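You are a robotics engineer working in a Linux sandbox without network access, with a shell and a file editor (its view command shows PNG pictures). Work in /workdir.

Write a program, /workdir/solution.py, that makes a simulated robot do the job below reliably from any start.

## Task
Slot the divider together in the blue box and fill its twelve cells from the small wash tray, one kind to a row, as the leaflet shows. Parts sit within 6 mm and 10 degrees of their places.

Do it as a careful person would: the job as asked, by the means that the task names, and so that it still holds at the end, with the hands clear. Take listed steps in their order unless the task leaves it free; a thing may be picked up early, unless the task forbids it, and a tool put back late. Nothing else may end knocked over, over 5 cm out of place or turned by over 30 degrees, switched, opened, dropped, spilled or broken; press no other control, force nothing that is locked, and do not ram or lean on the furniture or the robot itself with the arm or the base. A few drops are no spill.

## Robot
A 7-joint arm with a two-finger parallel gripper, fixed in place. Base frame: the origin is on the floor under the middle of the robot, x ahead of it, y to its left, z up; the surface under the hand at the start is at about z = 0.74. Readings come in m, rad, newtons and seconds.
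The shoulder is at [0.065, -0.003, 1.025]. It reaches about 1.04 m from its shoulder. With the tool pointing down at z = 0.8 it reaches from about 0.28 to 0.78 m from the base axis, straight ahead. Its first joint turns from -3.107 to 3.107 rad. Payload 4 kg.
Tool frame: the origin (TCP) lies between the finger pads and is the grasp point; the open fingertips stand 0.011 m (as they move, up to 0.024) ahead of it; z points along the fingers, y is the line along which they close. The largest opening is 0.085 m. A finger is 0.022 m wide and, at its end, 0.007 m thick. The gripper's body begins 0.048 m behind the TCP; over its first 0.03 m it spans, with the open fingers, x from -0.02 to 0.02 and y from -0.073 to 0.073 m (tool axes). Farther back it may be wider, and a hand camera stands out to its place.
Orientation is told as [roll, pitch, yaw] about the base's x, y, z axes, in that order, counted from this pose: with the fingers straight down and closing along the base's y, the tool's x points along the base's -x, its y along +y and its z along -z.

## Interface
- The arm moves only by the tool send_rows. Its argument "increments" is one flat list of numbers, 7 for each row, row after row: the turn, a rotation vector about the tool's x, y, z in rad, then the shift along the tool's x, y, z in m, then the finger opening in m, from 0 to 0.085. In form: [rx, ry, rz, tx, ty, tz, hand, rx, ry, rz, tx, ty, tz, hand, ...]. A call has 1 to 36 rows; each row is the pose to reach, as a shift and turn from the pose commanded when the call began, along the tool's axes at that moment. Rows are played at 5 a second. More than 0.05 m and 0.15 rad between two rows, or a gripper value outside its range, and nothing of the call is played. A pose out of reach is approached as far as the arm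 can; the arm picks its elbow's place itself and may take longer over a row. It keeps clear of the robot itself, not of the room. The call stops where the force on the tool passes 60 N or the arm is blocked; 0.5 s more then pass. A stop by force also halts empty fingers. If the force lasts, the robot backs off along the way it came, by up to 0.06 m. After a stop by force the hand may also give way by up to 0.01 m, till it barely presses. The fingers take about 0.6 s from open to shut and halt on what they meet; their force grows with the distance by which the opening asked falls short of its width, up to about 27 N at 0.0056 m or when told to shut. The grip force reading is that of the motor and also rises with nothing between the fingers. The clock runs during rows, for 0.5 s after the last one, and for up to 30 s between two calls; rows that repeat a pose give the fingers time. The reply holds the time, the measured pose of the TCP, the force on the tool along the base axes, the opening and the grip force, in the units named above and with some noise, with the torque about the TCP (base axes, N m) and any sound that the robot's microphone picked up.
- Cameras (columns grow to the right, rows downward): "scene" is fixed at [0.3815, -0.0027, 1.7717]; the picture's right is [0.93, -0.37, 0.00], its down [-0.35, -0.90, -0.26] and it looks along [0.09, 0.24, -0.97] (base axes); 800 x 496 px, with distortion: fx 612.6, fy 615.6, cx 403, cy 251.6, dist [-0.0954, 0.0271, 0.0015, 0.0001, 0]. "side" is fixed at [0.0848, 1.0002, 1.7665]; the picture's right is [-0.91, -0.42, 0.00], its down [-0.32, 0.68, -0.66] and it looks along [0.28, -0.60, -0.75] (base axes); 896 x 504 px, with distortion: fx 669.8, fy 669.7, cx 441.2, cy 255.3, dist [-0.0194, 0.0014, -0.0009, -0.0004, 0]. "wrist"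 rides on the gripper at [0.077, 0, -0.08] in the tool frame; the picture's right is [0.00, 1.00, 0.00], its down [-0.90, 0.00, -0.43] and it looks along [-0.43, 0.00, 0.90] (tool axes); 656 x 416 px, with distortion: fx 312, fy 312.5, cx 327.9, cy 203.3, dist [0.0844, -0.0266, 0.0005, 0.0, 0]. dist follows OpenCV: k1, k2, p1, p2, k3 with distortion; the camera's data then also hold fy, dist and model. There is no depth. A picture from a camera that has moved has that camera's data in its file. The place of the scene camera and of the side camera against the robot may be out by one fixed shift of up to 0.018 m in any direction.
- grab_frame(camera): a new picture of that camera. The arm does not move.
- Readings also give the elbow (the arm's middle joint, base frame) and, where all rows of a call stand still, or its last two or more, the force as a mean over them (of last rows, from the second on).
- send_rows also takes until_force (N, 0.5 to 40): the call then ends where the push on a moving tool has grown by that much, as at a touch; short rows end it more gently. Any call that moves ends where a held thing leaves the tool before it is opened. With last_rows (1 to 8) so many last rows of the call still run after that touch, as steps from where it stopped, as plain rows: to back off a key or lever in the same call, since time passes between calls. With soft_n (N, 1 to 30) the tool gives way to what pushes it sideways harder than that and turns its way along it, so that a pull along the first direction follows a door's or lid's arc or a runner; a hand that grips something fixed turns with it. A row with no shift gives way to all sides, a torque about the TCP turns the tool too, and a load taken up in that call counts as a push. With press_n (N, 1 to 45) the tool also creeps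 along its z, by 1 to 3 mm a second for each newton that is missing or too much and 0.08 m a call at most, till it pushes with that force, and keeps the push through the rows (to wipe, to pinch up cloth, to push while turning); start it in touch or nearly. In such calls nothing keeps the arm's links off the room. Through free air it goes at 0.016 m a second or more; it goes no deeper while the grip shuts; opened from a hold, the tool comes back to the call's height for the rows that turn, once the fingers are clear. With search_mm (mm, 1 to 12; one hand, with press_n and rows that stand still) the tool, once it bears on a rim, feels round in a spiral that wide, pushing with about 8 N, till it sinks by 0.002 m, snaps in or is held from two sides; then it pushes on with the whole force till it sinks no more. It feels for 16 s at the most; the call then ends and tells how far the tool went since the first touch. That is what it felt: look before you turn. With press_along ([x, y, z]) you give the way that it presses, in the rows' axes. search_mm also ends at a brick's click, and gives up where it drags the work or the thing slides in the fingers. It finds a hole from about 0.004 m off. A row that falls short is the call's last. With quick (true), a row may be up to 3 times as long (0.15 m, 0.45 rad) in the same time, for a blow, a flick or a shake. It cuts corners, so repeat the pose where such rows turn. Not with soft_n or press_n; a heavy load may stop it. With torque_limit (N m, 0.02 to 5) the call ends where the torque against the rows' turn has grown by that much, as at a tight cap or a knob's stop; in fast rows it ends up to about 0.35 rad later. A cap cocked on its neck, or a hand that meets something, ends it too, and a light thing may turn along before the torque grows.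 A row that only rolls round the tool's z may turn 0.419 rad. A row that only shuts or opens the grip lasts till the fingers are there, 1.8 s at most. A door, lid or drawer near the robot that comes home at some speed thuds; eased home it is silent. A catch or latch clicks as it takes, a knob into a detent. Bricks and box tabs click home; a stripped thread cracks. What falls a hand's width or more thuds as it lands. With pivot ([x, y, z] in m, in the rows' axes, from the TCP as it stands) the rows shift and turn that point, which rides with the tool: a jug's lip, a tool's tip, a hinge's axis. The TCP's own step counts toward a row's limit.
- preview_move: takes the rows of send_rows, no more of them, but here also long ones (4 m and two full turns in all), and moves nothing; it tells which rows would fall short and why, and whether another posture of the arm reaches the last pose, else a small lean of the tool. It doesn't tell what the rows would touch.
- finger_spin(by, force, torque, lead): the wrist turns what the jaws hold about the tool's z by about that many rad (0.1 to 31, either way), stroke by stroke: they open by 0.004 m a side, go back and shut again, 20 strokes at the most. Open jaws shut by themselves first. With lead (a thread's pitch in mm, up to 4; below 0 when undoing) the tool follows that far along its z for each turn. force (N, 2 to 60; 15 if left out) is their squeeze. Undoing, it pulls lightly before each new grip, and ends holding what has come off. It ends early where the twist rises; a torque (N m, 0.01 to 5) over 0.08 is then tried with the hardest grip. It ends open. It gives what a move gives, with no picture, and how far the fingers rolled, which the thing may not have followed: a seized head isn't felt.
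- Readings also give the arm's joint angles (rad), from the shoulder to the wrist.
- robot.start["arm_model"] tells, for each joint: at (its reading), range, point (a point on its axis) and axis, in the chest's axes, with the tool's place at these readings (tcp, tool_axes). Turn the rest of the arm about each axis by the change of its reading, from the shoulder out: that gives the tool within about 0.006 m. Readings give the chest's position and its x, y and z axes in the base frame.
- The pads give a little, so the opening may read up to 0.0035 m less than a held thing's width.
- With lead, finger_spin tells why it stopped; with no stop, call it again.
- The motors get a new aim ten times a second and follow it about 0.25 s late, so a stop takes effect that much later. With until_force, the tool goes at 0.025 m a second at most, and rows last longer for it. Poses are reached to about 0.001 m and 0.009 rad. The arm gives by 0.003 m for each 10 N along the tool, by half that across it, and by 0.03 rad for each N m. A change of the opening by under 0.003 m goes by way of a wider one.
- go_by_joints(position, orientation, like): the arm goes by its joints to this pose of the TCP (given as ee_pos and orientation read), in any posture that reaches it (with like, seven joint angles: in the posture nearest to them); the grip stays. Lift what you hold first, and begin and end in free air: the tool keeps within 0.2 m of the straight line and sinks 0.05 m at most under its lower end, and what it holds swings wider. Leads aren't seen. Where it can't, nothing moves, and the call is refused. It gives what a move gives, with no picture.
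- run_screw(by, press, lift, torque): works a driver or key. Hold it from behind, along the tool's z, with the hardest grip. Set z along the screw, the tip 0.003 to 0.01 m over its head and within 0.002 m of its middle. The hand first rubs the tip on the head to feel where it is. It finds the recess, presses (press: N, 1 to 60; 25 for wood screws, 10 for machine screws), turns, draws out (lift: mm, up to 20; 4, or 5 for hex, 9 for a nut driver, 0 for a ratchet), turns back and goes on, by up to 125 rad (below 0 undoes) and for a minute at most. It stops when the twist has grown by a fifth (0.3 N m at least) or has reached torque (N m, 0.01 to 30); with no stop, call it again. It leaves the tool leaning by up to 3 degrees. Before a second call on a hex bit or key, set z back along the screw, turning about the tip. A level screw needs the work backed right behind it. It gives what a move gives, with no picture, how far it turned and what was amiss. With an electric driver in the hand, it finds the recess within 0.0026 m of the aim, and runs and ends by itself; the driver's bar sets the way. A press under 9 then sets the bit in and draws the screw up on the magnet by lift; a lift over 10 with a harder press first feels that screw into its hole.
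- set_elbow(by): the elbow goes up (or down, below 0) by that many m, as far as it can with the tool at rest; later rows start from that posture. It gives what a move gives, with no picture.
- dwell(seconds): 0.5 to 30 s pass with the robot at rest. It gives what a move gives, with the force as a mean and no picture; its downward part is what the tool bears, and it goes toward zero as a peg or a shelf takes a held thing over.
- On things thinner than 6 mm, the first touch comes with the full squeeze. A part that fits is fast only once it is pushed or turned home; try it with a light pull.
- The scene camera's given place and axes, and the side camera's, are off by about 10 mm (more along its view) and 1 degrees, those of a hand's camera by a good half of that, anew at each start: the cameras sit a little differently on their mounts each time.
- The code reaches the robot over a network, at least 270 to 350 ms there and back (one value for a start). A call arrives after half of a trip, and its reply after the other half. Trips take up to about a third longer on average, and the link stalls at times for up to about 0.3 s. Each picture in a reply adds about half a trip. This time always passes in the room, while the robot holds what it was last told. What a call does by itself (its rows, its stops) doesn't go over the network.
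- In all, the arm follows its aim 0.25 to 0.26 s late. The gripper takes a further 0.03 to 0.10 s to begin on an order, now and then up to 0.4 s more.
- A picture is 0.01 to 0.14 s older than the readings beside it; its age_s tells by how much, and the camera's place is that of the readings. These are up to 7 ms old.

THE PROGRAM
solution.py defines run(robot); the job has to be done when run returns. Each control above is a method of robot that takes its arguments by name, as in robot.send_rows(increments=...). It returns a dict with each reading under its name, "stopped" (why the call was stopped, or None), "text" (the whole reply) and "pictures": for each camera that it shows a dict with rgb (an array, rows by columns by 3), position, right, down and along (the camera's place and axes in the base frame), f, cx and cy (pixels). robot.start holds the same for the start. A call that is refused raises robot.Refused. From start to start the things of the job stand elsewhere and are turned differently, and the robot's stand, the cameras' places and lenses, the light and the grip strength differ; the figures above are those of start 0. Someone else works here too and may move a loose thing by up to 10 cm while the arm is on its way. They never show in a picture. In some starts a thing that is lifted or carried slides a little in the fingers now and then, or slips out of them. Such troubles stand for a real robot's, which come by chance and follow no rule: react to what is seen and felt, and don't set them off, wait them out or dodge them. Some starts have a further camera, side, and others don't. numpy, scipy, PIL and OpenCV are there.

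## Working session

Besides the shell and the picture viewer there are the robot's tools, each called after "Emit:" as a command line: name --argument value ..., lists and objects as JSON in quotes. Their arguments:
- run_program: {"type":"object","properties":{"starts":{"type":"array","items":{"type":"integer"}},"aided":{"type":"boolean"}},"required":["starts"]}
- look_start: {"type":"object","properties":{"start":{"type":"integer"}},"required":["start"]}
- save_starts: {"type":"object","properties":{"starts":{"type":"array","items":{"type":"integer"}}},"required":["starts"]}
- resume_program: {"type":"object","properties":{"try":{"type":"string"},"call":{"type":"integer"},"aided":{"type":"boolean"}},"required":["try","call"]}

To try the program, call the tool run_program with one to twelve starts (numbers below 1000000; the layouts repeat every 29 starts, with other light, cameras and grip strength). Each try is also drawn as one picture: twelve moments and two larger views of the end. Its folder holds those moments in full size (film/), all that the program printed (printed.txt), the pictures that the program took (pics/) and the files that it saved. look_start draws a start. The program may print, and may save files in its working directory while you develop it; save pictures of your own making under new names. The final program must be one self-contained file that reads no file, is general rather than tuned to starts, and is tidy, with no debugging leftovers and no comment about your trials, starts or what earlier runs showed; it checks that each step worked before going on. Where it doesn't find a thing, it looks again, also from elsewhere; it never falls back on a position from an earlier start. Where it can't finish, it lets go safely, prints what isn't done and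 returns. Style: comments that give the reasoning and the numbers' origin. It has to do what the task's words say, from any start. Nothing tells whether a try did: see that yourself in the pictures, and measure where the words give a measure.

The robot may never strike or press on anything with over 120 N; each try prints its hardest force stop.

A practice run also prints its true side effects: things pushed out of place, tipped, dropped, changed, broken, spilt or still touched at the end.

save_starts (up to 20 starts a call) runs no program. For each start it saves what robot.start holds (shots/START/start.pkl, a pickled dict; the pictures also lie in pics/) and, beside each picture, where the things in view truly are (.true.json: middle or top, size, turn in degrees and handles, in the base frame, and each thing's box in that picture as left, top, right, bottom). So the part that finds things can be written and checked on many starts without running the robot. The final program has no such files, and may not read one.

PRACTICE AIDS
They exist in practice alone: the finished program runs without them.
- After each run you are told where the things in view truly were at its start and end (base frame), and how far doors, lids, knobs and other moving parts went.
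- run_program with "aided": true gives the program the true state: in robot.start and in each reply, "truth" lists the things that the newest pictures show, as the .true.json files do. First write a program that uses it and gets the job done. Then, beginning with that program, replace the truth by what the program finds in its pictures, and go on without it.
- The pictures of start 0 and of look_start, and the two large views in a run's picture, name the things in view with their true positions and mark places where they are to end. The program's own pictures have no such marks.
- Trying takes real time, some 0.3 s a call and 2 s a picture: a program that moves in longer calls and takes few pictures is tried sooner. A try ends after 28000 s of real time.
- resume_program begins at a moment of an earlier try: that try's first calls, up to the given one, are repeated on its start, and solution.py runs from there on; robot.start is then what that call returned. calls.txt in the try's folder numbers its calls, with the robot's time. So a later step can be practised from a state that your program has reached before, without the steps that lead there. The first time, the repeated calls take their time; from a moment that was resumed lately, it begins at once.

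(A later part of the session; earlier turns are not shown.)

```bash
cd /workdir && cat > sh_.sh <<'E'
# usage: sh_.sh run pattern before after [nth]
n=$(grep -n "$2" runs/$1/out.txt | sed -n "${5:-1}p" | cut -d: -f1)
sed -n "$((n-$3)),$((n+$4))p" runs/$1/out.txt | sed -E "s/ t [0-9.]+ err (\[[^]]*\]) \[[^]]*\]/ \1/; s/\{'until_force': ([0-9.]+)\}/u\1/; s/ +/ /g; s/: the force on the tool.*//" | cut -c1-130
E
sh sh_.sh 016_start16 "fingers missed" 25 0; echo; sh sh_.sh 016_start18 "met something" 9 8; grep -n "inspect \[\|plan\|TROUBLE" runs/016_start9/out.txt | tail -22 | cut -c1-120; grep -B22 "fingers missed" runs/016_start16/out.txt | grep pic | tr '\n' ' '
```

```text
 play 6 u12 [ 0.42 -0.4 0.19] z 0.813 F [-0.1 0.1 0.1] w 0.038 
 play 4 [ 0.72 -1.3 -0.21] z 0.853 F [ 0.1 -0.3 1. ] w 0.038 
 play 11 [ 0.44 -0.38 -0.83] z 0.846 F [ 1.4 0.2 -0.1] w 0.038 
 play 4 [ 0.44 -0.28 -0.93] z 0.846 F [ 0.2 -0.2 0.7] w 0.038 
 play 5 u4.0 [-0.46 -0.38 -0.43] z 0.827 F [-0.1 0.4 0. ] w 0.038 
 play 14 u3 [ 0.94 -0.88 8.97] z 0.809 F [-0.1 0.8 0.1] w 0.038 stopped in row 11
 play 4 [ 0.1 -0.1 0. ] z 0.809 F [-0.5 -0.1 0.6] w 0.046 
 play 5 u12 [-0.4 0.4 0.3] z 0.829 F [ 0.5 -0.4 -0.7] w 0.046 
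 play 3 [-0.5 0.2 -0.8] z 0.848 F [-0.1 -0.4 0. ] w 0.046 
== short strip [0.54 0.44 0.79] 90
 play 16 [-0.99 -0.13 -0.32] z 0.879 F [-0.5 0.4 -0.9] w 0.046 
 pic 66 inspect
 play 15 [-0.58 0.02 -0.52] z 0.879 F [ 0.5 -0.4 0.2] w 0.046 
 pic 67 inspect
 play 15 [-0.63 0.44 -0.42] z 0.879 F [ 0.1 0.1 -0.2] w 0.046 
 pic 68 inspect
 inspect [0.54 0.44 0.79] 90.082 0.93 1.284 T[0.6 0. 1.8] -0.4 tilt 90
 plan pitch 10 0.079 via None
 play 20 [-1.16 0.05 -0.16] z 0.844 F [-0.7 -0.3 -0.2] w 0.08 
 play 2 [-1.26 0.15 -0.06] z 0.844 F [ 0.7 -0.3 0.4] w 0.08 
 play 8 u4.0 [ 0.22 0.45 -0.58] z 0.813 F [ 0.2 -0.7 0.1] w 0.08 
 play 8 [-0.17 0.04 -0.48] z 0.827 F [-0.2 -0.9 -0.5] w 0.022 
 play 4 [ 0.03 -0.66 -0.58] z 0.826 F [-0.7 0.6 -0.7] w 0.0 
 play 4 [-0.07 -0.36 -0.58] z 0.826 F [ 0.4 0.5 -0.1] w 0.08 
 play 9 u12 [ 0.85 -0.76 -1.26] z 0.855 F [-0.2 0.4 -0.6] w 0.08 
TROUBLE the fingers missed a short strip

 play 15 [ 0.26 -1.3 -0.79] z 0.879 F [-0.1 0.2 0.6] w 0.01 
 pic 54 inspect
 inspect [0.51 0.27 0.79] 88.17 0.848 1.239 T[-0.1 -0.3 2.1] -0.3 tilt 90
 plan pitch -28 0.079 via None
 play 10 [ 0.77 0.09 -0.07] z 0.846 F [0.1 0.4 0.6] w 0.08 
 play 2 [ 0.87 -0.11 -0.37] z 0.846 F [-0.8 1.1 -1.1] w 0.08 
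 play 9 u4.0 [-7.19 -5.65 10.5 ] z 0.826 F [ 0.4 -0.1 1.9] w 0.08 stopped in row 8
 play 3 u4.0 [-7.09 -6.05 10.1 ] z 0.826 F [-0.4 -0.5 0.8] w 0.08 stopped in row 2
 play 6 u12 [-1.03 1.19 -0.87] z 0.845 F [ 0.5 0. -0.1] w 0.08 
TROUBLE the fingers met something beside a short strip
 play 4 [-0.93 1.09 -1.17] z 0.845 F [-0.8 -1. 0. ] w 0.08 
 play 3 [ 0.17 1.39 -0.27] z 0.873 F [ 0.4 0.5 -0.4] w 0.08 
 play 4 [ 0.17 1.39 -0.47] z 0.873 F [-0.2 -0.2 0. ] w 0.01 
 play 28 [-2.59 1.41 -1.47] z 1.053 F [-0.5 -0.3 -0.7] w 0.01 
 pic 55 survey
 play 12 [-3.03 -0.75 -3.37] z 1.051 F [-1. -0.9 1. ] w 0.01 
 pic 56 survey
 play 9 [-6.46 -4.46 -5.67] z 1.049 F [ 0.7 0.1 -1. ] w 0.01 
235:   plan pitch 0 0.023 via None
251:TROUBLE a short strip slipped from the fingers
303:   inspect [0.4  0.37 0.77] 89.78 0.871 1.005 T[0.  0.9 1.7] -0.0 tilt 90
311:   inspect [0.45 0.36 0.78] 126.388 0.568 1.142 T[-9.7  2.2  0.2] 0.0 tilt 0
319:   inspect [0.45 0.36 0.78] 132.305 0.562 1.127 T[-7.8  1.7 -0.9] 1.2 tilt 0
334:   inspect [0.4  0.37 0.77] 89.614 0.694 0.991 T[0.3 1.  1.6] -0.1 tilt 90
342:   inspect [0.45 0.37 0.75] 0.0 0.572 1.108 T[-0.1  0.3  1.3] 0.1 tilt 0
343:   plan pitch 0 0.023 via None
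380:   inspect [0.4  0.37 0.77] 89.286 0.908 0.689 T[0.4 0.9 1.5] -0.0 tilt 90
395:   inspect [0.4  0.36 0.77] 89.05 0.906 0.69 T[-0.5  0.1  1.9] 0.1 tilt 90
410:   inspect [0.41 0.38 0.77] 88.996 0.908 0.743 T[0.3 0.8 1.8] 0.0 tilt 90
425:   inspect [0.41 0.39 0.77] 89.427 0.947 0.841 T[-0.1  0.7  1. ] 0.1 tilt 90
426:   plan pitch -15 0.058 via (array([-0.47,  0.28,  0.05]), 90)
450:   inspect [0.58 0.14 0.79] 90.838 0.94 1.196 T[ 0.1 -0.1  1.6] 0.3 tilt 90
451:   plan pitch 165 0.058 via (array([-0.47,  0.28,  0.05]), 90)
475:   inspect [0.58 0.14 0.79] 90.722 0.947 1.21 T[-0.1  0.   1.6] -0.2 tilt 90
476:   plan pitch 165 0.058 via (array([-0.47,  0.28,  0.05]), 90)
502:   inspect [0.58 0.13 0.79] 90.394 0.938 1.204 T[-0.   0.7  1.6] -0.0 tilt 90
503:   plan pitch -28 0.068 via None
511:TROUBLE the fingers missed a short strip
563:   inspect [0.59 0.13 0.79] 91.263 0.93 1.138 T[-0.2 -0.1  0.9] -0.3 tilt 91
564:   plan pitch -20 0.068 via None
   pic 66 inspect    pic 67 inspect    pic 68 inspect    pic 82 inspect    pic 83 inspect    pic 84 inspect    pic 103 inspect    pic 104 inspect    pic 105 inspect    pic 124 inspect    pic 125 inspect    pic 126 inspect 
```

```bash
cd /workdir && wc -l src/*.py && cat build.sh drop.sh ed.py && cat src/a_geom.py src/b_arm.py src/c_move.py
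```

```text
   78 src/a_geom.py
   64 src/b_arm.py
  186 src/c_move.py
   81 src/d_edges.py
  192 src/e_things.py
  270 src/f_find.py
  291 src/g_plan.py
  458 src/h_job.py
   42 src/x_collect.py
   40 src/x_debug.py
   45 src/x_drop.py
   12 src/x_exp.py
   81 src/x_fast.py
   89 src/x_proto.py
 1929 total
cat src/[a-w]_*.py src/x_debug.py $@ > solution.py
echo "
KINDS=$1; WHERE=$2; SEED=${3:-0}" > /tmp/cfg.py; sh build.sh /tmp/cfg.py src/x_drop.py; python -c "import solution"
def sub(f,a,b,new):
    s=open(f).read(); i=s.index(a); j=s.index(b,i) if b else len(s); open(f,'w').write(s[:i]+new+s[j:])
def rep(f,a,b):
    s=open(f).read(); assert a in s,(f,a); open(f,'w').write(s.replace(a,b))
A,B,C,D,E,F,G,H=['/workdir/src/'+n+'.py' for n in 'a_geom b_arm c_move d_edges e_things f_find g_plan h_job'.split()]
import collections
import contextlib
import functools
import itertools

import cv2
import numpy as np
from scipy import ndimage
from scipy.optimize import least_squares
from scipy.spatial.transform import Rotation

UP = np.array([0.0, 0.0, 1.0])
FINGERS_DOWN = np.diag([-1.0, 1.0, -1.0])
DEG = np.pi / 180


def turn(vector):
    return Rotation.from_rotvec(vector).as_matrix()


def turn_vector(matrix):
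    return Rotation.from_matrix(matrix).as_rotvec()


def about_z(angle):
    c, s = np.cos(angle), np.sin(angle)
    return np.array([[c, -s, 0.0], [s, c, 0.0], [0.0, 0.0, 1.0]])


def heading(angle):
    return np.array([np.cos(angle), np.sin(angle), 0.0])


def unit(v):
    return v / np.linalg.norm(v, axis=-1, keepdims=True)


def wrap(angle, period=2 * np.pi):
    return (angle + period / 2) % period - period / 2


class View:
    def __init__(self, picture, fix=np.zeros(6)):
        self.rgb = np.ascontiguousarray(picture["rgb"])
        self.height, self.width = self.rgb.shape[:2]
        self.focal = np.array([picture["f"], picture.get("fy", picture["f"])])
        self.centre = np.array([picture["cx"], picture["cy"]])
        self.dist = np.array(picture.get("dist", np.zeros(5)), float)
        self.p0 = np.array(picture["position"], float)
        u, _, vt = np.linalg.svd(np.c_[picture["right"], picture["down"], picture["along"]])
        self.R0 = u @ vt
        self.correct(fix)

    def correct(self, fix):
        self.p = self.p0 + self.R0 @ fix[:3]
        self.R = self.R0 @ turn(fix[3:6])
        return self

    def project(self, points):
        q = (np.asarray(points) - self.p) @ self.R
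        depth = np.maximum(q[..., 2], 1e-3)
        x, y = np.clip(q[..., 0] / depth, -1.5, 1.5), np.clip(q[..., 1] / depth, -1.2, 1.2)
        k1, k2, p1, p2, k3 = self.dist
        r2 = x * x + y * y
        gain = 1 + r2 * (k1 + r2 * (k2 + r2 * k3))
        u = x * gain + 2 * p1 * x * y + p2 * (r2 + 2 * x * x)
        v = y * gain + 2 * p2 * x * y + p1 * (r2 + 2 * y * y)
        return np.stack([u, v], -1) * self.focal + self.centre

    def rays(self, pixels):
        pixels = np.asarray(pixels, float)
        flat = ((pixels - self.centre) / self.focal).reshape(-1, 1, 2)
        n = cv2.undistortPointsIter(flat, np.eye(3), self.dist, None, None, (3, 20, 1e-9))[:, 0]
        return (unit(np.c_[n, np.ones(len(n))]) @ self.R.T).reshape(*pixels.shape[:-1], 3)

    def on_level(self, pixels, z):
        rays = self.rays(pixels)
        return self.p + rays * ((z - self.p[2]) / np.minimum(rays[..., 2:], -1e-3))


BENCH_Z = 0.74
SHOULDER = np.array([0.06, 0.0, 1.025])
UPPER_ARM, FOREARM, HAND_LENGTH = 0.4208, 0.3143, 0.3095
CAMERA_AT = np.array([0.077, 0.0, -0.08])
CAMERA_ALONG = np.array([-0.43, 0.0, 0.903])


def tool_axes(yaw, tilt=(0.0, 0.0, 0.0)):
    return about_z(yaw) @ turn(tilt) @ FINGERS_DOWN


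def posture(p, R):
    wrist = p - HAND_LENGTH * R[:, 2] - SHOULDER
    span = np.linalg.norm(wrist)
    d = np.clip(span, 0.12, UPPER_ARM + FOREARM - 1e-4)
    q1 = np.arctan2(wrist[1], wrist[0])
    q4 = np.pi - np.arccos((UPPER_ARM**2 + FOREARM**2 - d * d) / (2 * UPPER_ARM * FOREARM))
    q2 = np.arccos(wrist[2] / span) - np.arccos((UPPER_ARM**2 + d * d - FOREARM**2) / (2 * UPPER_ARM * d))
    c, s = np.cos(q2 + q4), np.sin(q2 + q4)
    M = (about_z(q1) @ np.array([[c, 0, s], [0, 1, 0], [-s, 0, c]])).T @ R
    q5 = -np.arctan2(M[1, 2], M[0, 2])
    q6 = np.arccos(np.clip(M[2, 2], -1, 1))
    q7 = wrap(np.pi - np.arctan2(M[2, 1], -M[2, 0]))
    return np.array([q1, q2, 0.0, q4, q5, q6, q7]), span


def pose_of(q):
    upper, fore = (about_z(q[0]) @ turn([0, bend, 0]) for bend in (q[1], q[1] + q[3]))
    R = fore @ about_z(-q[4]) @ turn([0, q[5], 0]) @ about_z(np.pi - q[6])
    return SHOULDER + UPPER_ARM * upper[:, 2] + FOREARM * fore[:, 2] + HAND_LENGTH * R[:, 2], R


def chroma(view):
    f = np.log(view.rgb.astype(np.float32) + 10)
    return f[..., 0] - f[..., 1], f[..., 2] - f[..., 1]


def is_bench(a, b):
    return (a < -0.13) & (a > -0.55) & (abs(b) < 0.15) & (a + b < -0.17)


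def find_bench(views):
    points = []
    for view in views:
        a, b = (cv2.blur(c, (3, 3)) for c in chroma(view))
        mask = is_bench(a, b).astype(np.uint8)
        mask = cv2.morphologyEx(mask, cv2.MORPH_OPEN, np.ones((5, 5)))
        n, labels, stats, _ = cv2.connectedComponentsWithStats(mask)
        big = (stats[:, 4] > 600) & (np.arange(n) > 0)
        rows, cols = np.nonzero(big[labels][::2, ::2])
        if len(rows):
            points.append(view.on_level(np.c_[cols, rows] * 2.0, BENCH_Z))
    points = np.vstack(points)
    points = points[np.hypot(points[:, 0], points[:, 1]) < 1.3]
    hull = cv2.convexHull(points[:, :2].astype(np.float32))[:, 0]
    middle = np.arctan2(*points.mean(0)[1::-1])
    angles = middle + np.arange(-90, 90, 0.25) * DEG
    depth = np.ptp(hull @ np.array([np.cos(angles), np.sin(angles)]), axis=0)
    yaw = angles[depth.argmin()] - np.pi / 2
    local = points @ about_z(yaw)
    corner = about_z(yaw) @ [np.percentile(local[:, 0], 99.8), np.percentile(local[:, 1], 0.3), BENCH_Z]
    return corner, yaw, depth.min()


class Trouble(Exception):
    pass


class Solid:
    def __init__(self, p, R, half, is_round=False):
        self.p, self.R, self.half, self.is_round = np.asarray(p, float), R, np.asarray(half, float), is_round
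        self.size = np.linalg.norm(half)

    def distance(self, points):
        q = abs((points - self.p) @ self.R)
        if self.is_round:
            q = np.stack([np.hypot(q[..., 0], q[..., 1]), q[..., 2]], -1) - self.half[1:]
        else:
            q = q - self.half
        return np.linalg.norm(np.maximum(q, 0), axis=-1) + np.minimum(q.max(-1), 0)


def tip_ahead(opening):
    return 0.024 - 0.94 * (0.057 - np.sqrt(0.057**2 - (opening / 2 - 0.005) ** 2))


def shell(low, high, step=0.012):
    axes = [np.linspace(a, b, int(np.ceil((b - a) / step)) + 1) for a, b in zip(low, high)]
    grid = np.array(list(itertools.product(*axes)))
    return grid[(np.isclose(grid, low) | np.isclose(grid, high)).any(1)]


HAND_BODY = np.vstack([
    shell([-0.02, -0.07, -0.10], [0.02, 0.07, -0.048]),
    shell([-0.04, -0.04, -0.15], [0.04, 0.04, -0.078], 0.02),
    shell([-0.07, -0.027, -0.128], [-0.04, 0.027, -0.075], 0.018),
    shell([0.058, -0.022, -0.12], [0.105, 0.022, -0.07], 0.016),
    shell([0.04, -0.047, -0.19], [0.092, 0.047, -0.138], 0.026)])


@functools.lru_cache(None)
def finger_points(opening):
    back = np.r_[0:0.04:0.005, 0.04:0.071:0.01]
    thick = np.interp(back, [0, 0.02, 0.037, 0.05, 0.07], [0.007, 0.009, 0.016, 0.03, 0.045])
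    wide = np.where(back < 0.045, 0.011, 0.02)
    z = tip_ahead(opening) - back
    return np.vstack([np.c_[wide * x, side * np.minimum(opening / 2 + thick * y, 0.073), z]
                      for side in (-1, 1) for x in (-1, -0.33, 0.33, 1) for y in (0, 1)])


def near_to(solids, points, distance):
    middle = points.mean(0)
    spread = np.linalg.norm(points - middle, axis=1).max()
    return [s for s in solids if np.linalg.norm(s.p - middle) < s.size + spread + distance
            and s.distance(middle) < spread + distance]


def gap_to(solids, points, radius=0.0):
    return min([s.distance(points).min() for s in near_to(solids, points, radius + 0.04)] + [radius + 0.04]) - radius


def elbow_place(p, R):
    q, _ = posture(p, R)
    return SHOULDER + UPPER_ARM * (np.sin(q[1]) * heading(q[0]) + np.cos(q[1]) * UP)


def arm_points(p, R):
    wrist, elbow = p - HAND_LENGTH * R[:, 2], elbow_place(p, R)
    return np.linspace([p - 0.17 * R[:, 2], wrist, elbow], [wrist, elbow, SHOULDER], 7).reshape(-1, 3)


def body_gap(solids, p, R):
    return min(gap_to(solids, HAND_BODY @ R.T + p), gap_to(solids, arm_points(p, R), 0.06))


def finger_gap(solids, p, R, opening):
    return gap_to(solids, finger_points(opening) @ R.T + p)


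def reachable(p, R, slack=0.0):
    q, span = posture(p, R)
    return (span < 0.727 + 0.02 * slack and q[3] < 2.42 + 0.3 * slack and abs(q[4]) < 2.0 + slack
            and 0.3 - slack / 2 < q[5] < 1.9 + slack / 2 and abs(q[6]) < 2.4 + slack)


def yaw_and_tilt(R):
    axis = np.cross(-UP, R[:, 2])
    size = np.linalg.norm(axis)
    tilt = axis * np.arctan2(size, -R[2, 2]) / max(size, 1e-12)
    flat = turn(-tilt) @ R @ FINGERS_DOWN
    yaw = np.arctan2(flat[1, 0], flat[0, 0])
    return yaw, about_z(-yaw) @ tilt


def between(start, end, step=0.04, swing=0.13):
    (p0, R0), (p1, R1) = start, end
    (yaw0, tilt0), (yaw1, tilt1) = yaw_and_tilt(R0), yaw_and_tilt(R1)
    bearing0, bearing1 = (np.arctan2(p[1], p[0] - SHOULDER[0]) - np.pi for p in (p0, p1))
    by = wrap(yaw1 - bearing1) + bearing1 - wrap(yaw0 - bearing0) - bearing0
    if abs(wrap(by)) < 0.05:
        by = wrap(by)
    n = int(max(np.linalg.norm(p1 - p0) / step, (abs(by) + np.linalg.norm(tilt1 - tilt0)) / swing)) + 1
    return [(p0 + (p1 - p0) * t, tool_axes(yaw0 + by * t, tilt0 + (tilt1 - tilt0) * t))
            for t in np.arange(1, n + 1) / n]


def swing_between(start, end):
    q0, q1 = posture(*start)[0], posture(*end)[0]
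    n = int(abs(q1 - q0) @ [0.9, 0.9, 0, 0.6, 0.3, 0.3, 0.3] / 0.04) + 1
    return [pose_of(q) for q in np.linspace(q0, q1, n + 1)[1:-1]] + [end]


def raised(pose, height):
    return pose[0] + height * UP, pose[1]


class Arm:
    def __init__(self, robot):
        self.robot = robot
        self.note(robot.start)
        self.aim = (self.p, self.R)
        self.opening = float(np.clip(self.width, 0, 0.085))

    def note(self, reply):
        self.reply = reply
        self.p = np.array(reply["ee_pos"], float)
        self.R = Rotation.from_euler("xyz", reply["orientation"]).as_matrix() @ FINGERS_DOWN
        self.width = reply["gripper_width"]
        self.force = np.array(reply["ft_force"], float)
        self.joints = np.array(reply["joint angles"], float)

    def play(self, poses, opening=None, **options):
        openings = np.broadcast_to(self.opening if opening is None else opening, len(poses))
        self.opening = openings[-1]
        for first in range(0, len(poses), 36):
            chunk = poses[first:first + 36]
            p0, R0 = self.aim
            rows = [[*turn_vector(R0.T @ R), *((p - p0) @ R0), hand] for (p, R), hand in zip(chunk, openings[first:])]
            self.note(self.robot.send_rows(increments=np.ravel(rows).tolist(), **options))
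            self.aim = chunk[-1]
            say('   play', len(chunk), options or '', 't', self.reply['time_s'], 'err', (self.p - self.aim[0]) * 1e3, turn_vector(self.R @ self.aim[1].T) * 1e3, 'z', self.p[2], 'F', self.force, 'w', self.width, (self.reply['stopped'] or '')[:50])  #DBG
            if self.reply["stopped"] or np.linalg.norm(self.p - self.aim[0]) > 0.008:
                self.aim = (self.p, self.R)
                return False
        return True

    def move(self, poses, opening=None):
        if not self.play(poses + poses[-1:], opening):
            raise Trouble(self.reply["stopped"] or "the arm fell short of a pose")

    def rise(self, height):
        self.move(between(self.aim, raised(self.aim, height), 0.02))

    def creep(self, pose, force=4.0, step=0.005):
        return self.play(between(self.aim, pose, step), until_force=force)

    def settle(self, pose):
        if not self.creep(pose):
            return False
        for _ in range(2):
            if np.linalg.norm(self.p - pose[0]) > 0.0008:
                self.aim = (self.p, self.aim[1])
                self.creep(pose)
        return True

    def rest(self, opening=None, sink=0.0):
        self.play([raised(self.aim, -sink)] * 4, opening)
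        return np.array(self.reply.get("mean force", self.force)), np.array(self.reply["moment"])

    def tidy_elbow(self):
        for _ in range(2):
            if np.linalg.norm(self.reply["elbow"] - elbow_place(self.p, self.R)) > 0.07:
                with contextlib.suppress(self.robot.Refused):
                    self.note(self.robot.set_elbow(by=0.15))

    def by_joints(self, p, R):
        angles = Rotation.from_matrix(R @ FINGERS_DOWN).as_euler("xyz")
        self.note(self.robot.go_by_joints(position=p.tolist(), orientation=angles.tolist(),
                                          like=posture(p, R)[0].tolist()))
        self.aim = (p, R)


def eye_pose(target, distance, direction, yaw):
    R = tool_axes(yaw)
    along = unit(R @ CAMERA_ALONG)
    axis = np.cross(along, direction)
    R = turn(axis * np.arctan2(np.linalg.norm(axis), along @ direction) / max(np.linalg.norm(axis), 1e-9)) @ R
    return target - distance * direction - R @ CAMERA_AT, R
```

```bash
cd /workdir && cat src/g_plan.py
```

```text
CARRY_Z = BENCH_Z + 0.082
BOX_FLOOR = 0.006
COLUMNS = (-0.063, -0.021, 0.021, 0.063)
PLACES = ([("long strip", 0, y, 0) for y in (0.021, -0.021)]
          + [("short strip", x, 0, 90) for x in (0, -0.042, 0.042)]
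          + [(kind, x, y, 0) for kind, y in zip(PROFILES, (0.042, 0, -0.042)) for x in COLUMNS])
WIDTH = {"long strip": 0.003, "short strip": 0.003, "hose tail": 0.016, "red nipple": 0.023, "green coupling": 0.022}


def seat(box, place):
    kind, x, y, angle = place
    return Thing(kind, box.at([x, y, BOX_FLOOR]), box.R @ about_z(angle * DEG))


def symmetry(kind):
    return np.pi if kind in STRIP_HALF else np.pi / 3


def turned_copies(thing, step):
    return [Thing(thing.kind, thing.p, about_z(angle) @ thing.R) for angle in np.arange(0, 6.28, step)]


def hand_for(held, goal):
    R = goal.R @ held.R.T
    return goal.p - R @ held.p, R


def lift_for(thing):
    return max(CARRY_Z - thing.corners()[:, 2].min(), 0.04)


class Hold(Thing):
    def __init__(self, kind, p, R, width, sweep=0.0):
        super().__init__(kind, -p @ R, R.T)
        self.width, self.sweep = width, sweep
        self.span = width + 2 * STRIP_HEIGHT * np.sin(sweep)

    def closing(self, part, opening, shares):
        tipped = Thing(part.kind, part.p, part.R @ turn([-np.sign(part.R[2, 1]) * self.sweep, 0, 0]))
        p, R = hand_for(self, tipped)
        deeper = STRIP_HEIGHT * (1 - np.cos(self.sweep)) + tip_ahead(self.width) - tip_ahead(self.span)
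        return [((p + (1 - share) * deeper * R[:, 2], R), opening - share * (self.span - self.width)) for share in shares]


def top_grips(part, shallow=False, sweep=0.0):
    if part.kind in STRIP_HALF:
        pitches, azimuths, lowest = (0, 10, -10, 20, -20, 28, -28), (0, 180), 0.026 if shallow else 0.017
    else:
        pitches, azimuths, lowest = (0, 12, -12, 24, -24, 33, 41, 48), range(0, 360, 15), 0.043
    holds = []
    for pitch, azimuth in np.array(list(itertools.product(pitches, azimuths))) * DEG:
        R = tool_axes(azimuth) @ turn([0, pitch, 0])
        sin, cos = abs(np.sin(pitch)), np.cos(pitch)
        pad = [-0.007 * np.sin(pitch), 0, tip_ahead(WIDTH[part.kind]) - 0.004]
        height = lowest + 0.004 * cos + (0.011 - 0.007 * sin) * sin
        holds.append(Hold(part.kind, height * UP - R @ pad, R, WIDTH[part.kind], sweep))
    return holds


def scoop_grips(strip):
    sweeps = [sweep for sweep in np.array([20, 38, 48]) * DEG if 0 < strip.lean - sweep < 60 * DEG]
    return [held for sweep in sweeps for held in top_grips(strip, True, sweep)]


def grip_at(kind, tip, y, z, width):
    return Hold(kind, tip - tip_ahead(width) * z, np.c_[np.cross(y, z), y, z], width)


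def upper_side(part):
    return np.arctan2(part.R[2, 1], part.R[2, 0])


def lying_grips(part, pitches, by_foot=False):
    height = part.at(0.046 * UP)[2] - part.corners()[:, 2].min()
    width = 0.024 if by_foot else WIDTH[part.kind]
    holds = []
    for pitch, roll, side in itertools.product(np.array(pitches) * DEG, np.array([0, 18, -18]) * DEG, (1, -1)):
        sin, cos, outward = np.sin(pitch), np.cos(pitch), heading(upper_side(part) + roll)
        if by_foot:
            tip = (0.012 - 0.011 * sin) * UP - 0.006 * sin * outward
        else:
            depth = np.clip(height - 0.0025 - 0.024 * abs(roll), 0.005, 0.009)
            tip = (0.046 - 0.011 * sin * np.clip(3 * cos, -1, 1)) * UP + (0.011 * abs(cos) - depth) * outward
        holds.append(grip_at(part.kind, tip, side * np.cross(UP, outward), -cos * UP - sin * outward, width))
    return holds


def end_grips(part):
    length = PROFILES[part.kind][-1][2]
    holds = []
    for roll, side in itertools.product(np.arange(-45, 46, 15) * DEG, (1, -1)):
        z = -heading(upper_side(part) + roll)
        holds.append(grip_at(part.kind, length / 2 * UP + 0.005 * (1 - abs(roll)) * z, side * UP, z, length))
    return holds


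def flat_grips(part):
    face = np.array([0, np.sign(part.R[2, 1]), 0])
    roll = np.clip(np.arctan2(part.R[2, 2], abs(part.R[2, 1])), -25 * DEG, 25 * DEG)
    outward, across = np.cos(roll) * face + np.sin(roll) * UP, np.cos(roll) * UP - np.sin(roll) * face
    end = STRIP_HALF[part.kind] - 0.007
    holds = []
    for pitch, along, side in itertools.product(np.array([0, 15, -15, 30, -30]) * DEG, (0, 0.025, -0.025, end, -end), (1, -1)):
        depth = 0.0005 + STRIP_HEIGHT / 2 * abs(np.sin(roll)) - 0.011 * abs(np.sin(pitch))
        tip = [along, 0, STRIP_HEIGHT / 2] - depth * outward
        if abs(along) < end or pitch == 0:
            holds.append(grip_at(part.kind, tip, side * across, [np.sin(pitch), 0, 0] - np.cos(pitch) * outward, STRIP_HEIGHT))
    return holds


def backed_off(pose, distance):
    p, R = pose
    return p + distance * unit(UP - R[2, 1] * R[:, 1]), R


class Patch:
    def __init__(self, bench, mask, height):
        self.bench, self.height, self.p, self.size = bench, height, bench.p, np.inf
        self.apart = ndimage.distance_transform_edt(~mask) * CELL

    def distance(self, points):
        local = self.bench.local(points) + [MAP_LENGTH, 0, 0]
        cell = np.clip(np.round(local[..., :2] / CELL), 0, np.array(self.apart.shape[::-1]) - 1).astype(int)
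        beyond = np.linalg.norm(local[..., :2] - cell * CELL, axis=-1) - CELL
        return np.hypot(np.maximum(self.apart[cell[..., 1], cell[..., 0]], beyond),
                        np.maximum(local[..., 2] - self.height, 0))


class Clutter:
    def __init__(self, bench, views, things):
        self.grid = plan_grid(bench)
        known = np.zeros(self.grid.shape[:2], np.uint8)
        for thing in things:
            fill_hull(known, (bench.local(thing.corners())[:, :2] + [MAP_LENGTH, 0]) / CELL, 1)

        def covered(height):
            bare = sightings(views, self.grid + height * UP, "bench").max(0)
            mask = ndimage.binary_closing(bare.filled(1) < 0.5, np.ones((4, 4)))
            mask = ndimage.binary_fill_holes(mask) & (cv2.dilate(known, np.ones((3, 3))) == 0)
            return ndimage.binary_fill_holes(ndimage.binary_opening(mask, np.ones((5, 5)))), np.ma.getmaskarray(bare)

        (low, unseen), (high, _) = covered(0.001), covered(0.024)
        self.bulk = Patch(bench, low | high, 0.032)
        self.rims = Patch(bench, high & ~ndimage.binary_erosion(high, iterations=3), 0.03)
        self.room = ndimage.distance_transform_edt(np.pad(~(low | unseen), 1))[1:-1, 1:-1] * CELL


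class Planner:
    def __init__(self, bench, solids, clutter=None):
        self.bench, self.solids, self.clutter = bench, solids, clutter
        self.everything = solids + ([clutter.bulk] if clutter else [])
        self.known = {}

    def strain(self, pose, opening, lift):
        key = (opening, *np.round(pose[0], 4), *np.round(pose[1].ravel(), 3))
            self.known[key] = self.weigh(pose, opening, lift)

    def weigh(self, pose, opening, lift):
        above = backed_off(pose, lift)
        if not (reachable(*pose) and reachable(*above) and reachable(*raised(pose, lift))):
            return np.inf
        body = min(body_gap(self.everything, *pose), body_gap(self.solids, *above))
        fingers = finger_gap(self.solids, *pose, opening) if body > 0.004 else 0
        if fingers < 0.001 or finger_gap(self.solids[1:], *pose, max(opening - 0.009, 0.0)) <= 0:
            return np.inf
        q, span = posture(*above)
        return (0.04 / body + 0.004 / fingers + 0.2 * q[6] ** 2 + 0.2 * q[4] ** 2 + 2 * ramp(span, 0.69, 0.73)
                + 3 * (1 + pose[1][2, 2]) + 4 * abs(pose[1][2, 1])
                + 3 * (finger_gap([self.clutter.bulk], *pose, opening) < 0.002))

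    def best_goal(self, held, goals, extra=0):
        opening = held.width + 0.008
        costs = np.add([self.strain(hand_for(held, goal), opening, lift_for(goal)) for goal in goals], extra)
        return (costs.min(), goals[costs.argmin()]) if goals else (np.inf, None)

    def picks(self, part, holds):
        options = []
        for held in holds:
            for margin, penalty in ((0.02, 0), (0.009, 1.5)):
                opening = held.span + margin
                stages = held.closing(part, opening, (0, 0.3, 0.6) if held.sweep else (0,))
                cost = max(self.strain(*stage, lift_for(part)) for stage in stages) + penalty
                cost += 30 * abs(held.middle[0]) * (part.kind in STRIP_HALF)
                if cost < np.inf:
                    options.append((cost, held, opening))
                    break
        return sorted(options, key=lambda option: option[0])

    def ease(self, part, holds):
        return min([cost for cost, _, _ in self.picks(part, holds)] + [np.inf])

    def transfer(self, part, holds, goals, extra=0):
        best = (np.inf, None)
        for cost, held, opening in self.picks(part, holds):
            if cost + 1.5 > best[0]:
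                break
            more, goal = self.best_goal(held, goals, extra)
            if cost + more < best[0]:
                best = (cost + more, (held, opening, goal))
        return best[1]

    def free_spots(self, count=6):
        grid = self.clutter.grid[::4, ::4]
        room = self.clutter.room[::4, ::4].copy()
        for solid in self.solids[1:]:
            room = np.minimum(room, solid.distance(grid + 0.02 * UP))
        room[abs(np.linalg.norm((grid - SHOULDER)[..., :2], axis=2) - 0.53) > 0.2] = 0
        spots = []
        while len(spots) < count and room.max() > 0.03:
            spots.append(grid[np.unravel_index(room.argmax(), room.shape)])
            room[np.linalg.norm(grid - spots[-1], axis=2) < 0.06] = 0
        return spots

    def stands(self, kind):
        stands = [goal for spot in self.free_spots() for goal in turned_copies(Thing(kind, spot, np.eye(3)), 30 * DEG)]
        return [goal for goal in stands if self.is_free(goal) and self.bench.local(goal.corners())[:, 1].min() > 0.015]

    def is_free(self, goal):
        return gap_to(self.everything[1:], goal.points() + 0.017 * UP) > 0.009

    def rim_beds(self, strip, box):
        beds = {}
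        for way, x, shift in itertools.product((1, -1), (0.058, 0.013, -0.029, -0.071), (0.009, -0.009)):
            y, z = np.sign(strip.R[2, 1]) * UP, way * box.R[:, 0]
            bed = Thing(strip.kind, box.at([way * x, shift, BOX_HEIGHT + STRIP_THICK / 2]), np.c_[np.cross(y, z), y, z])
            beds[bed] = self.ease(bed, scoop_grips(bed))
        return {bed: cost for bed, cost in beds.items() if cost < np.inf}

    def way_out(self, part):
        solids, points = self.solids[1:], part.points()
        top = part.at(0.019 * UP) + UP * (STRIP_THICK / 2 if part.kind in STRIP_HALF else 0.016)
        around = np.vstack([points, part.at(0.04 * UP) + prism(0.03, 0, 0)])
        now, outward = gap_to(solids, points), np.arctan2(top[1], top[0])
        options = []
        for angle, length in itertools.product(np.arange(0, 360, 15) * DEG, (0.025, 0.045)):
            shift = length * heading(angle)
            if min(gap_to(solids, points + share * shift) for share in (0.1, 0.2, 0.4, 0.6, 0.8)) > min(now, 0.002) - 0.001:
                options.append((gap_to(solids, points + shift) + gap_to(solids, around + shift), angle, shift))
        for _, _, shift in sorted(options, key=lambda option: -option[0])[:6]:
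            for lean, swing in itertools.product((0, 15, 30, 45), sorted(range(-120, 121, 30), key=abs)):
                R = turn(lean * DEG * heading(outward - np.pi / 2)) @ tool_axes(outward + np.pi + swing * DEG)
                p = top - R @ [-0.011 * np.clip(5 * R[2, 0], -1, 1), 0, tip_ahead(0)]
                if max(self.strain((p + share * shift, R), 0.0, 0.08) for share in (0, 0.5, 1)) < np.inf:
                    return (p, R), shift
        return None

    def viewpoint(self, target, distance, direction, yaw, opening, held=None):
        outward = unit((target - SHOULDER) * [1, 1, 0])
        options = itertools.product((0, 10, 20, 30, 40, 50), range(-180, 180, 15), (0, 0.05, 0.1))
        for lean, swing, back in sorted(options, key=lambda o: o[0] / 10 + abs(o[1]) / 20 + o[2] * 50):
            aim = unit(direction + np.tan(lean * DEG) * outward)
            pose = eye_pose(target, distance + back, aim, yaw + swing * DEG)
            if (reachable(*pose) and pose[0][2] > CARRY_Z + 0.025 and body_gap(self.solids, *pose) > 0.03
                    and self.clearance(pose, opening, held) > 0.015):
                return pose
        raise Trouble("no place to look from")

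    def clearance(self, pose, opening, held):
        if not reachable(*pose, slack=0.3):
            return -1.0
        gaps = [body_gap(self.solids, *pose), finger_gap(self.solids, *pose, opening)]
        if held:
            gaps.append(2 * gap_to(self.solids, held.carried(*pose).points()))
        return min(gaps)

    def route(self, start, end, opening, held):
        enough = min(0.02, *(self.clearance(pose, opening, held) - 0.001 for pose in (start, end)))
        direct = between(start, end)
        halfway = direct[len(direct) // 2]
        asides = sorted(itertools.product((0, -0.08), (0, 0.08, -0.06, -0.14), (0, 0.04, 0.12)), key=np.linalg.norm)
        best = (0.003, None)
        ways = itertools.product((between, swing_between), np.array(asides) @ self.bench.R.T, ([halfway], [start, end]))
        for join, aside, vias in ways:
            stops = [start, *((p + aside, R) for p, R in vias if aside.any()), end]
            path = [pose for leg in zip(stops, stops[1:]) for pose in join(*leg)]
            gap = np.inf
            for pose in path:
                gap = min(gap, self.clearance(pose, opening, held))
                if gap < min(best[0], enough):
                    break
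            if gap >= max(enough, 0):
                return path
            if gap > best[0]:
                best = (gap, path)
        if best[1] is None:
            raise Trouble("no clear way for the hand")
        return best[1]
```

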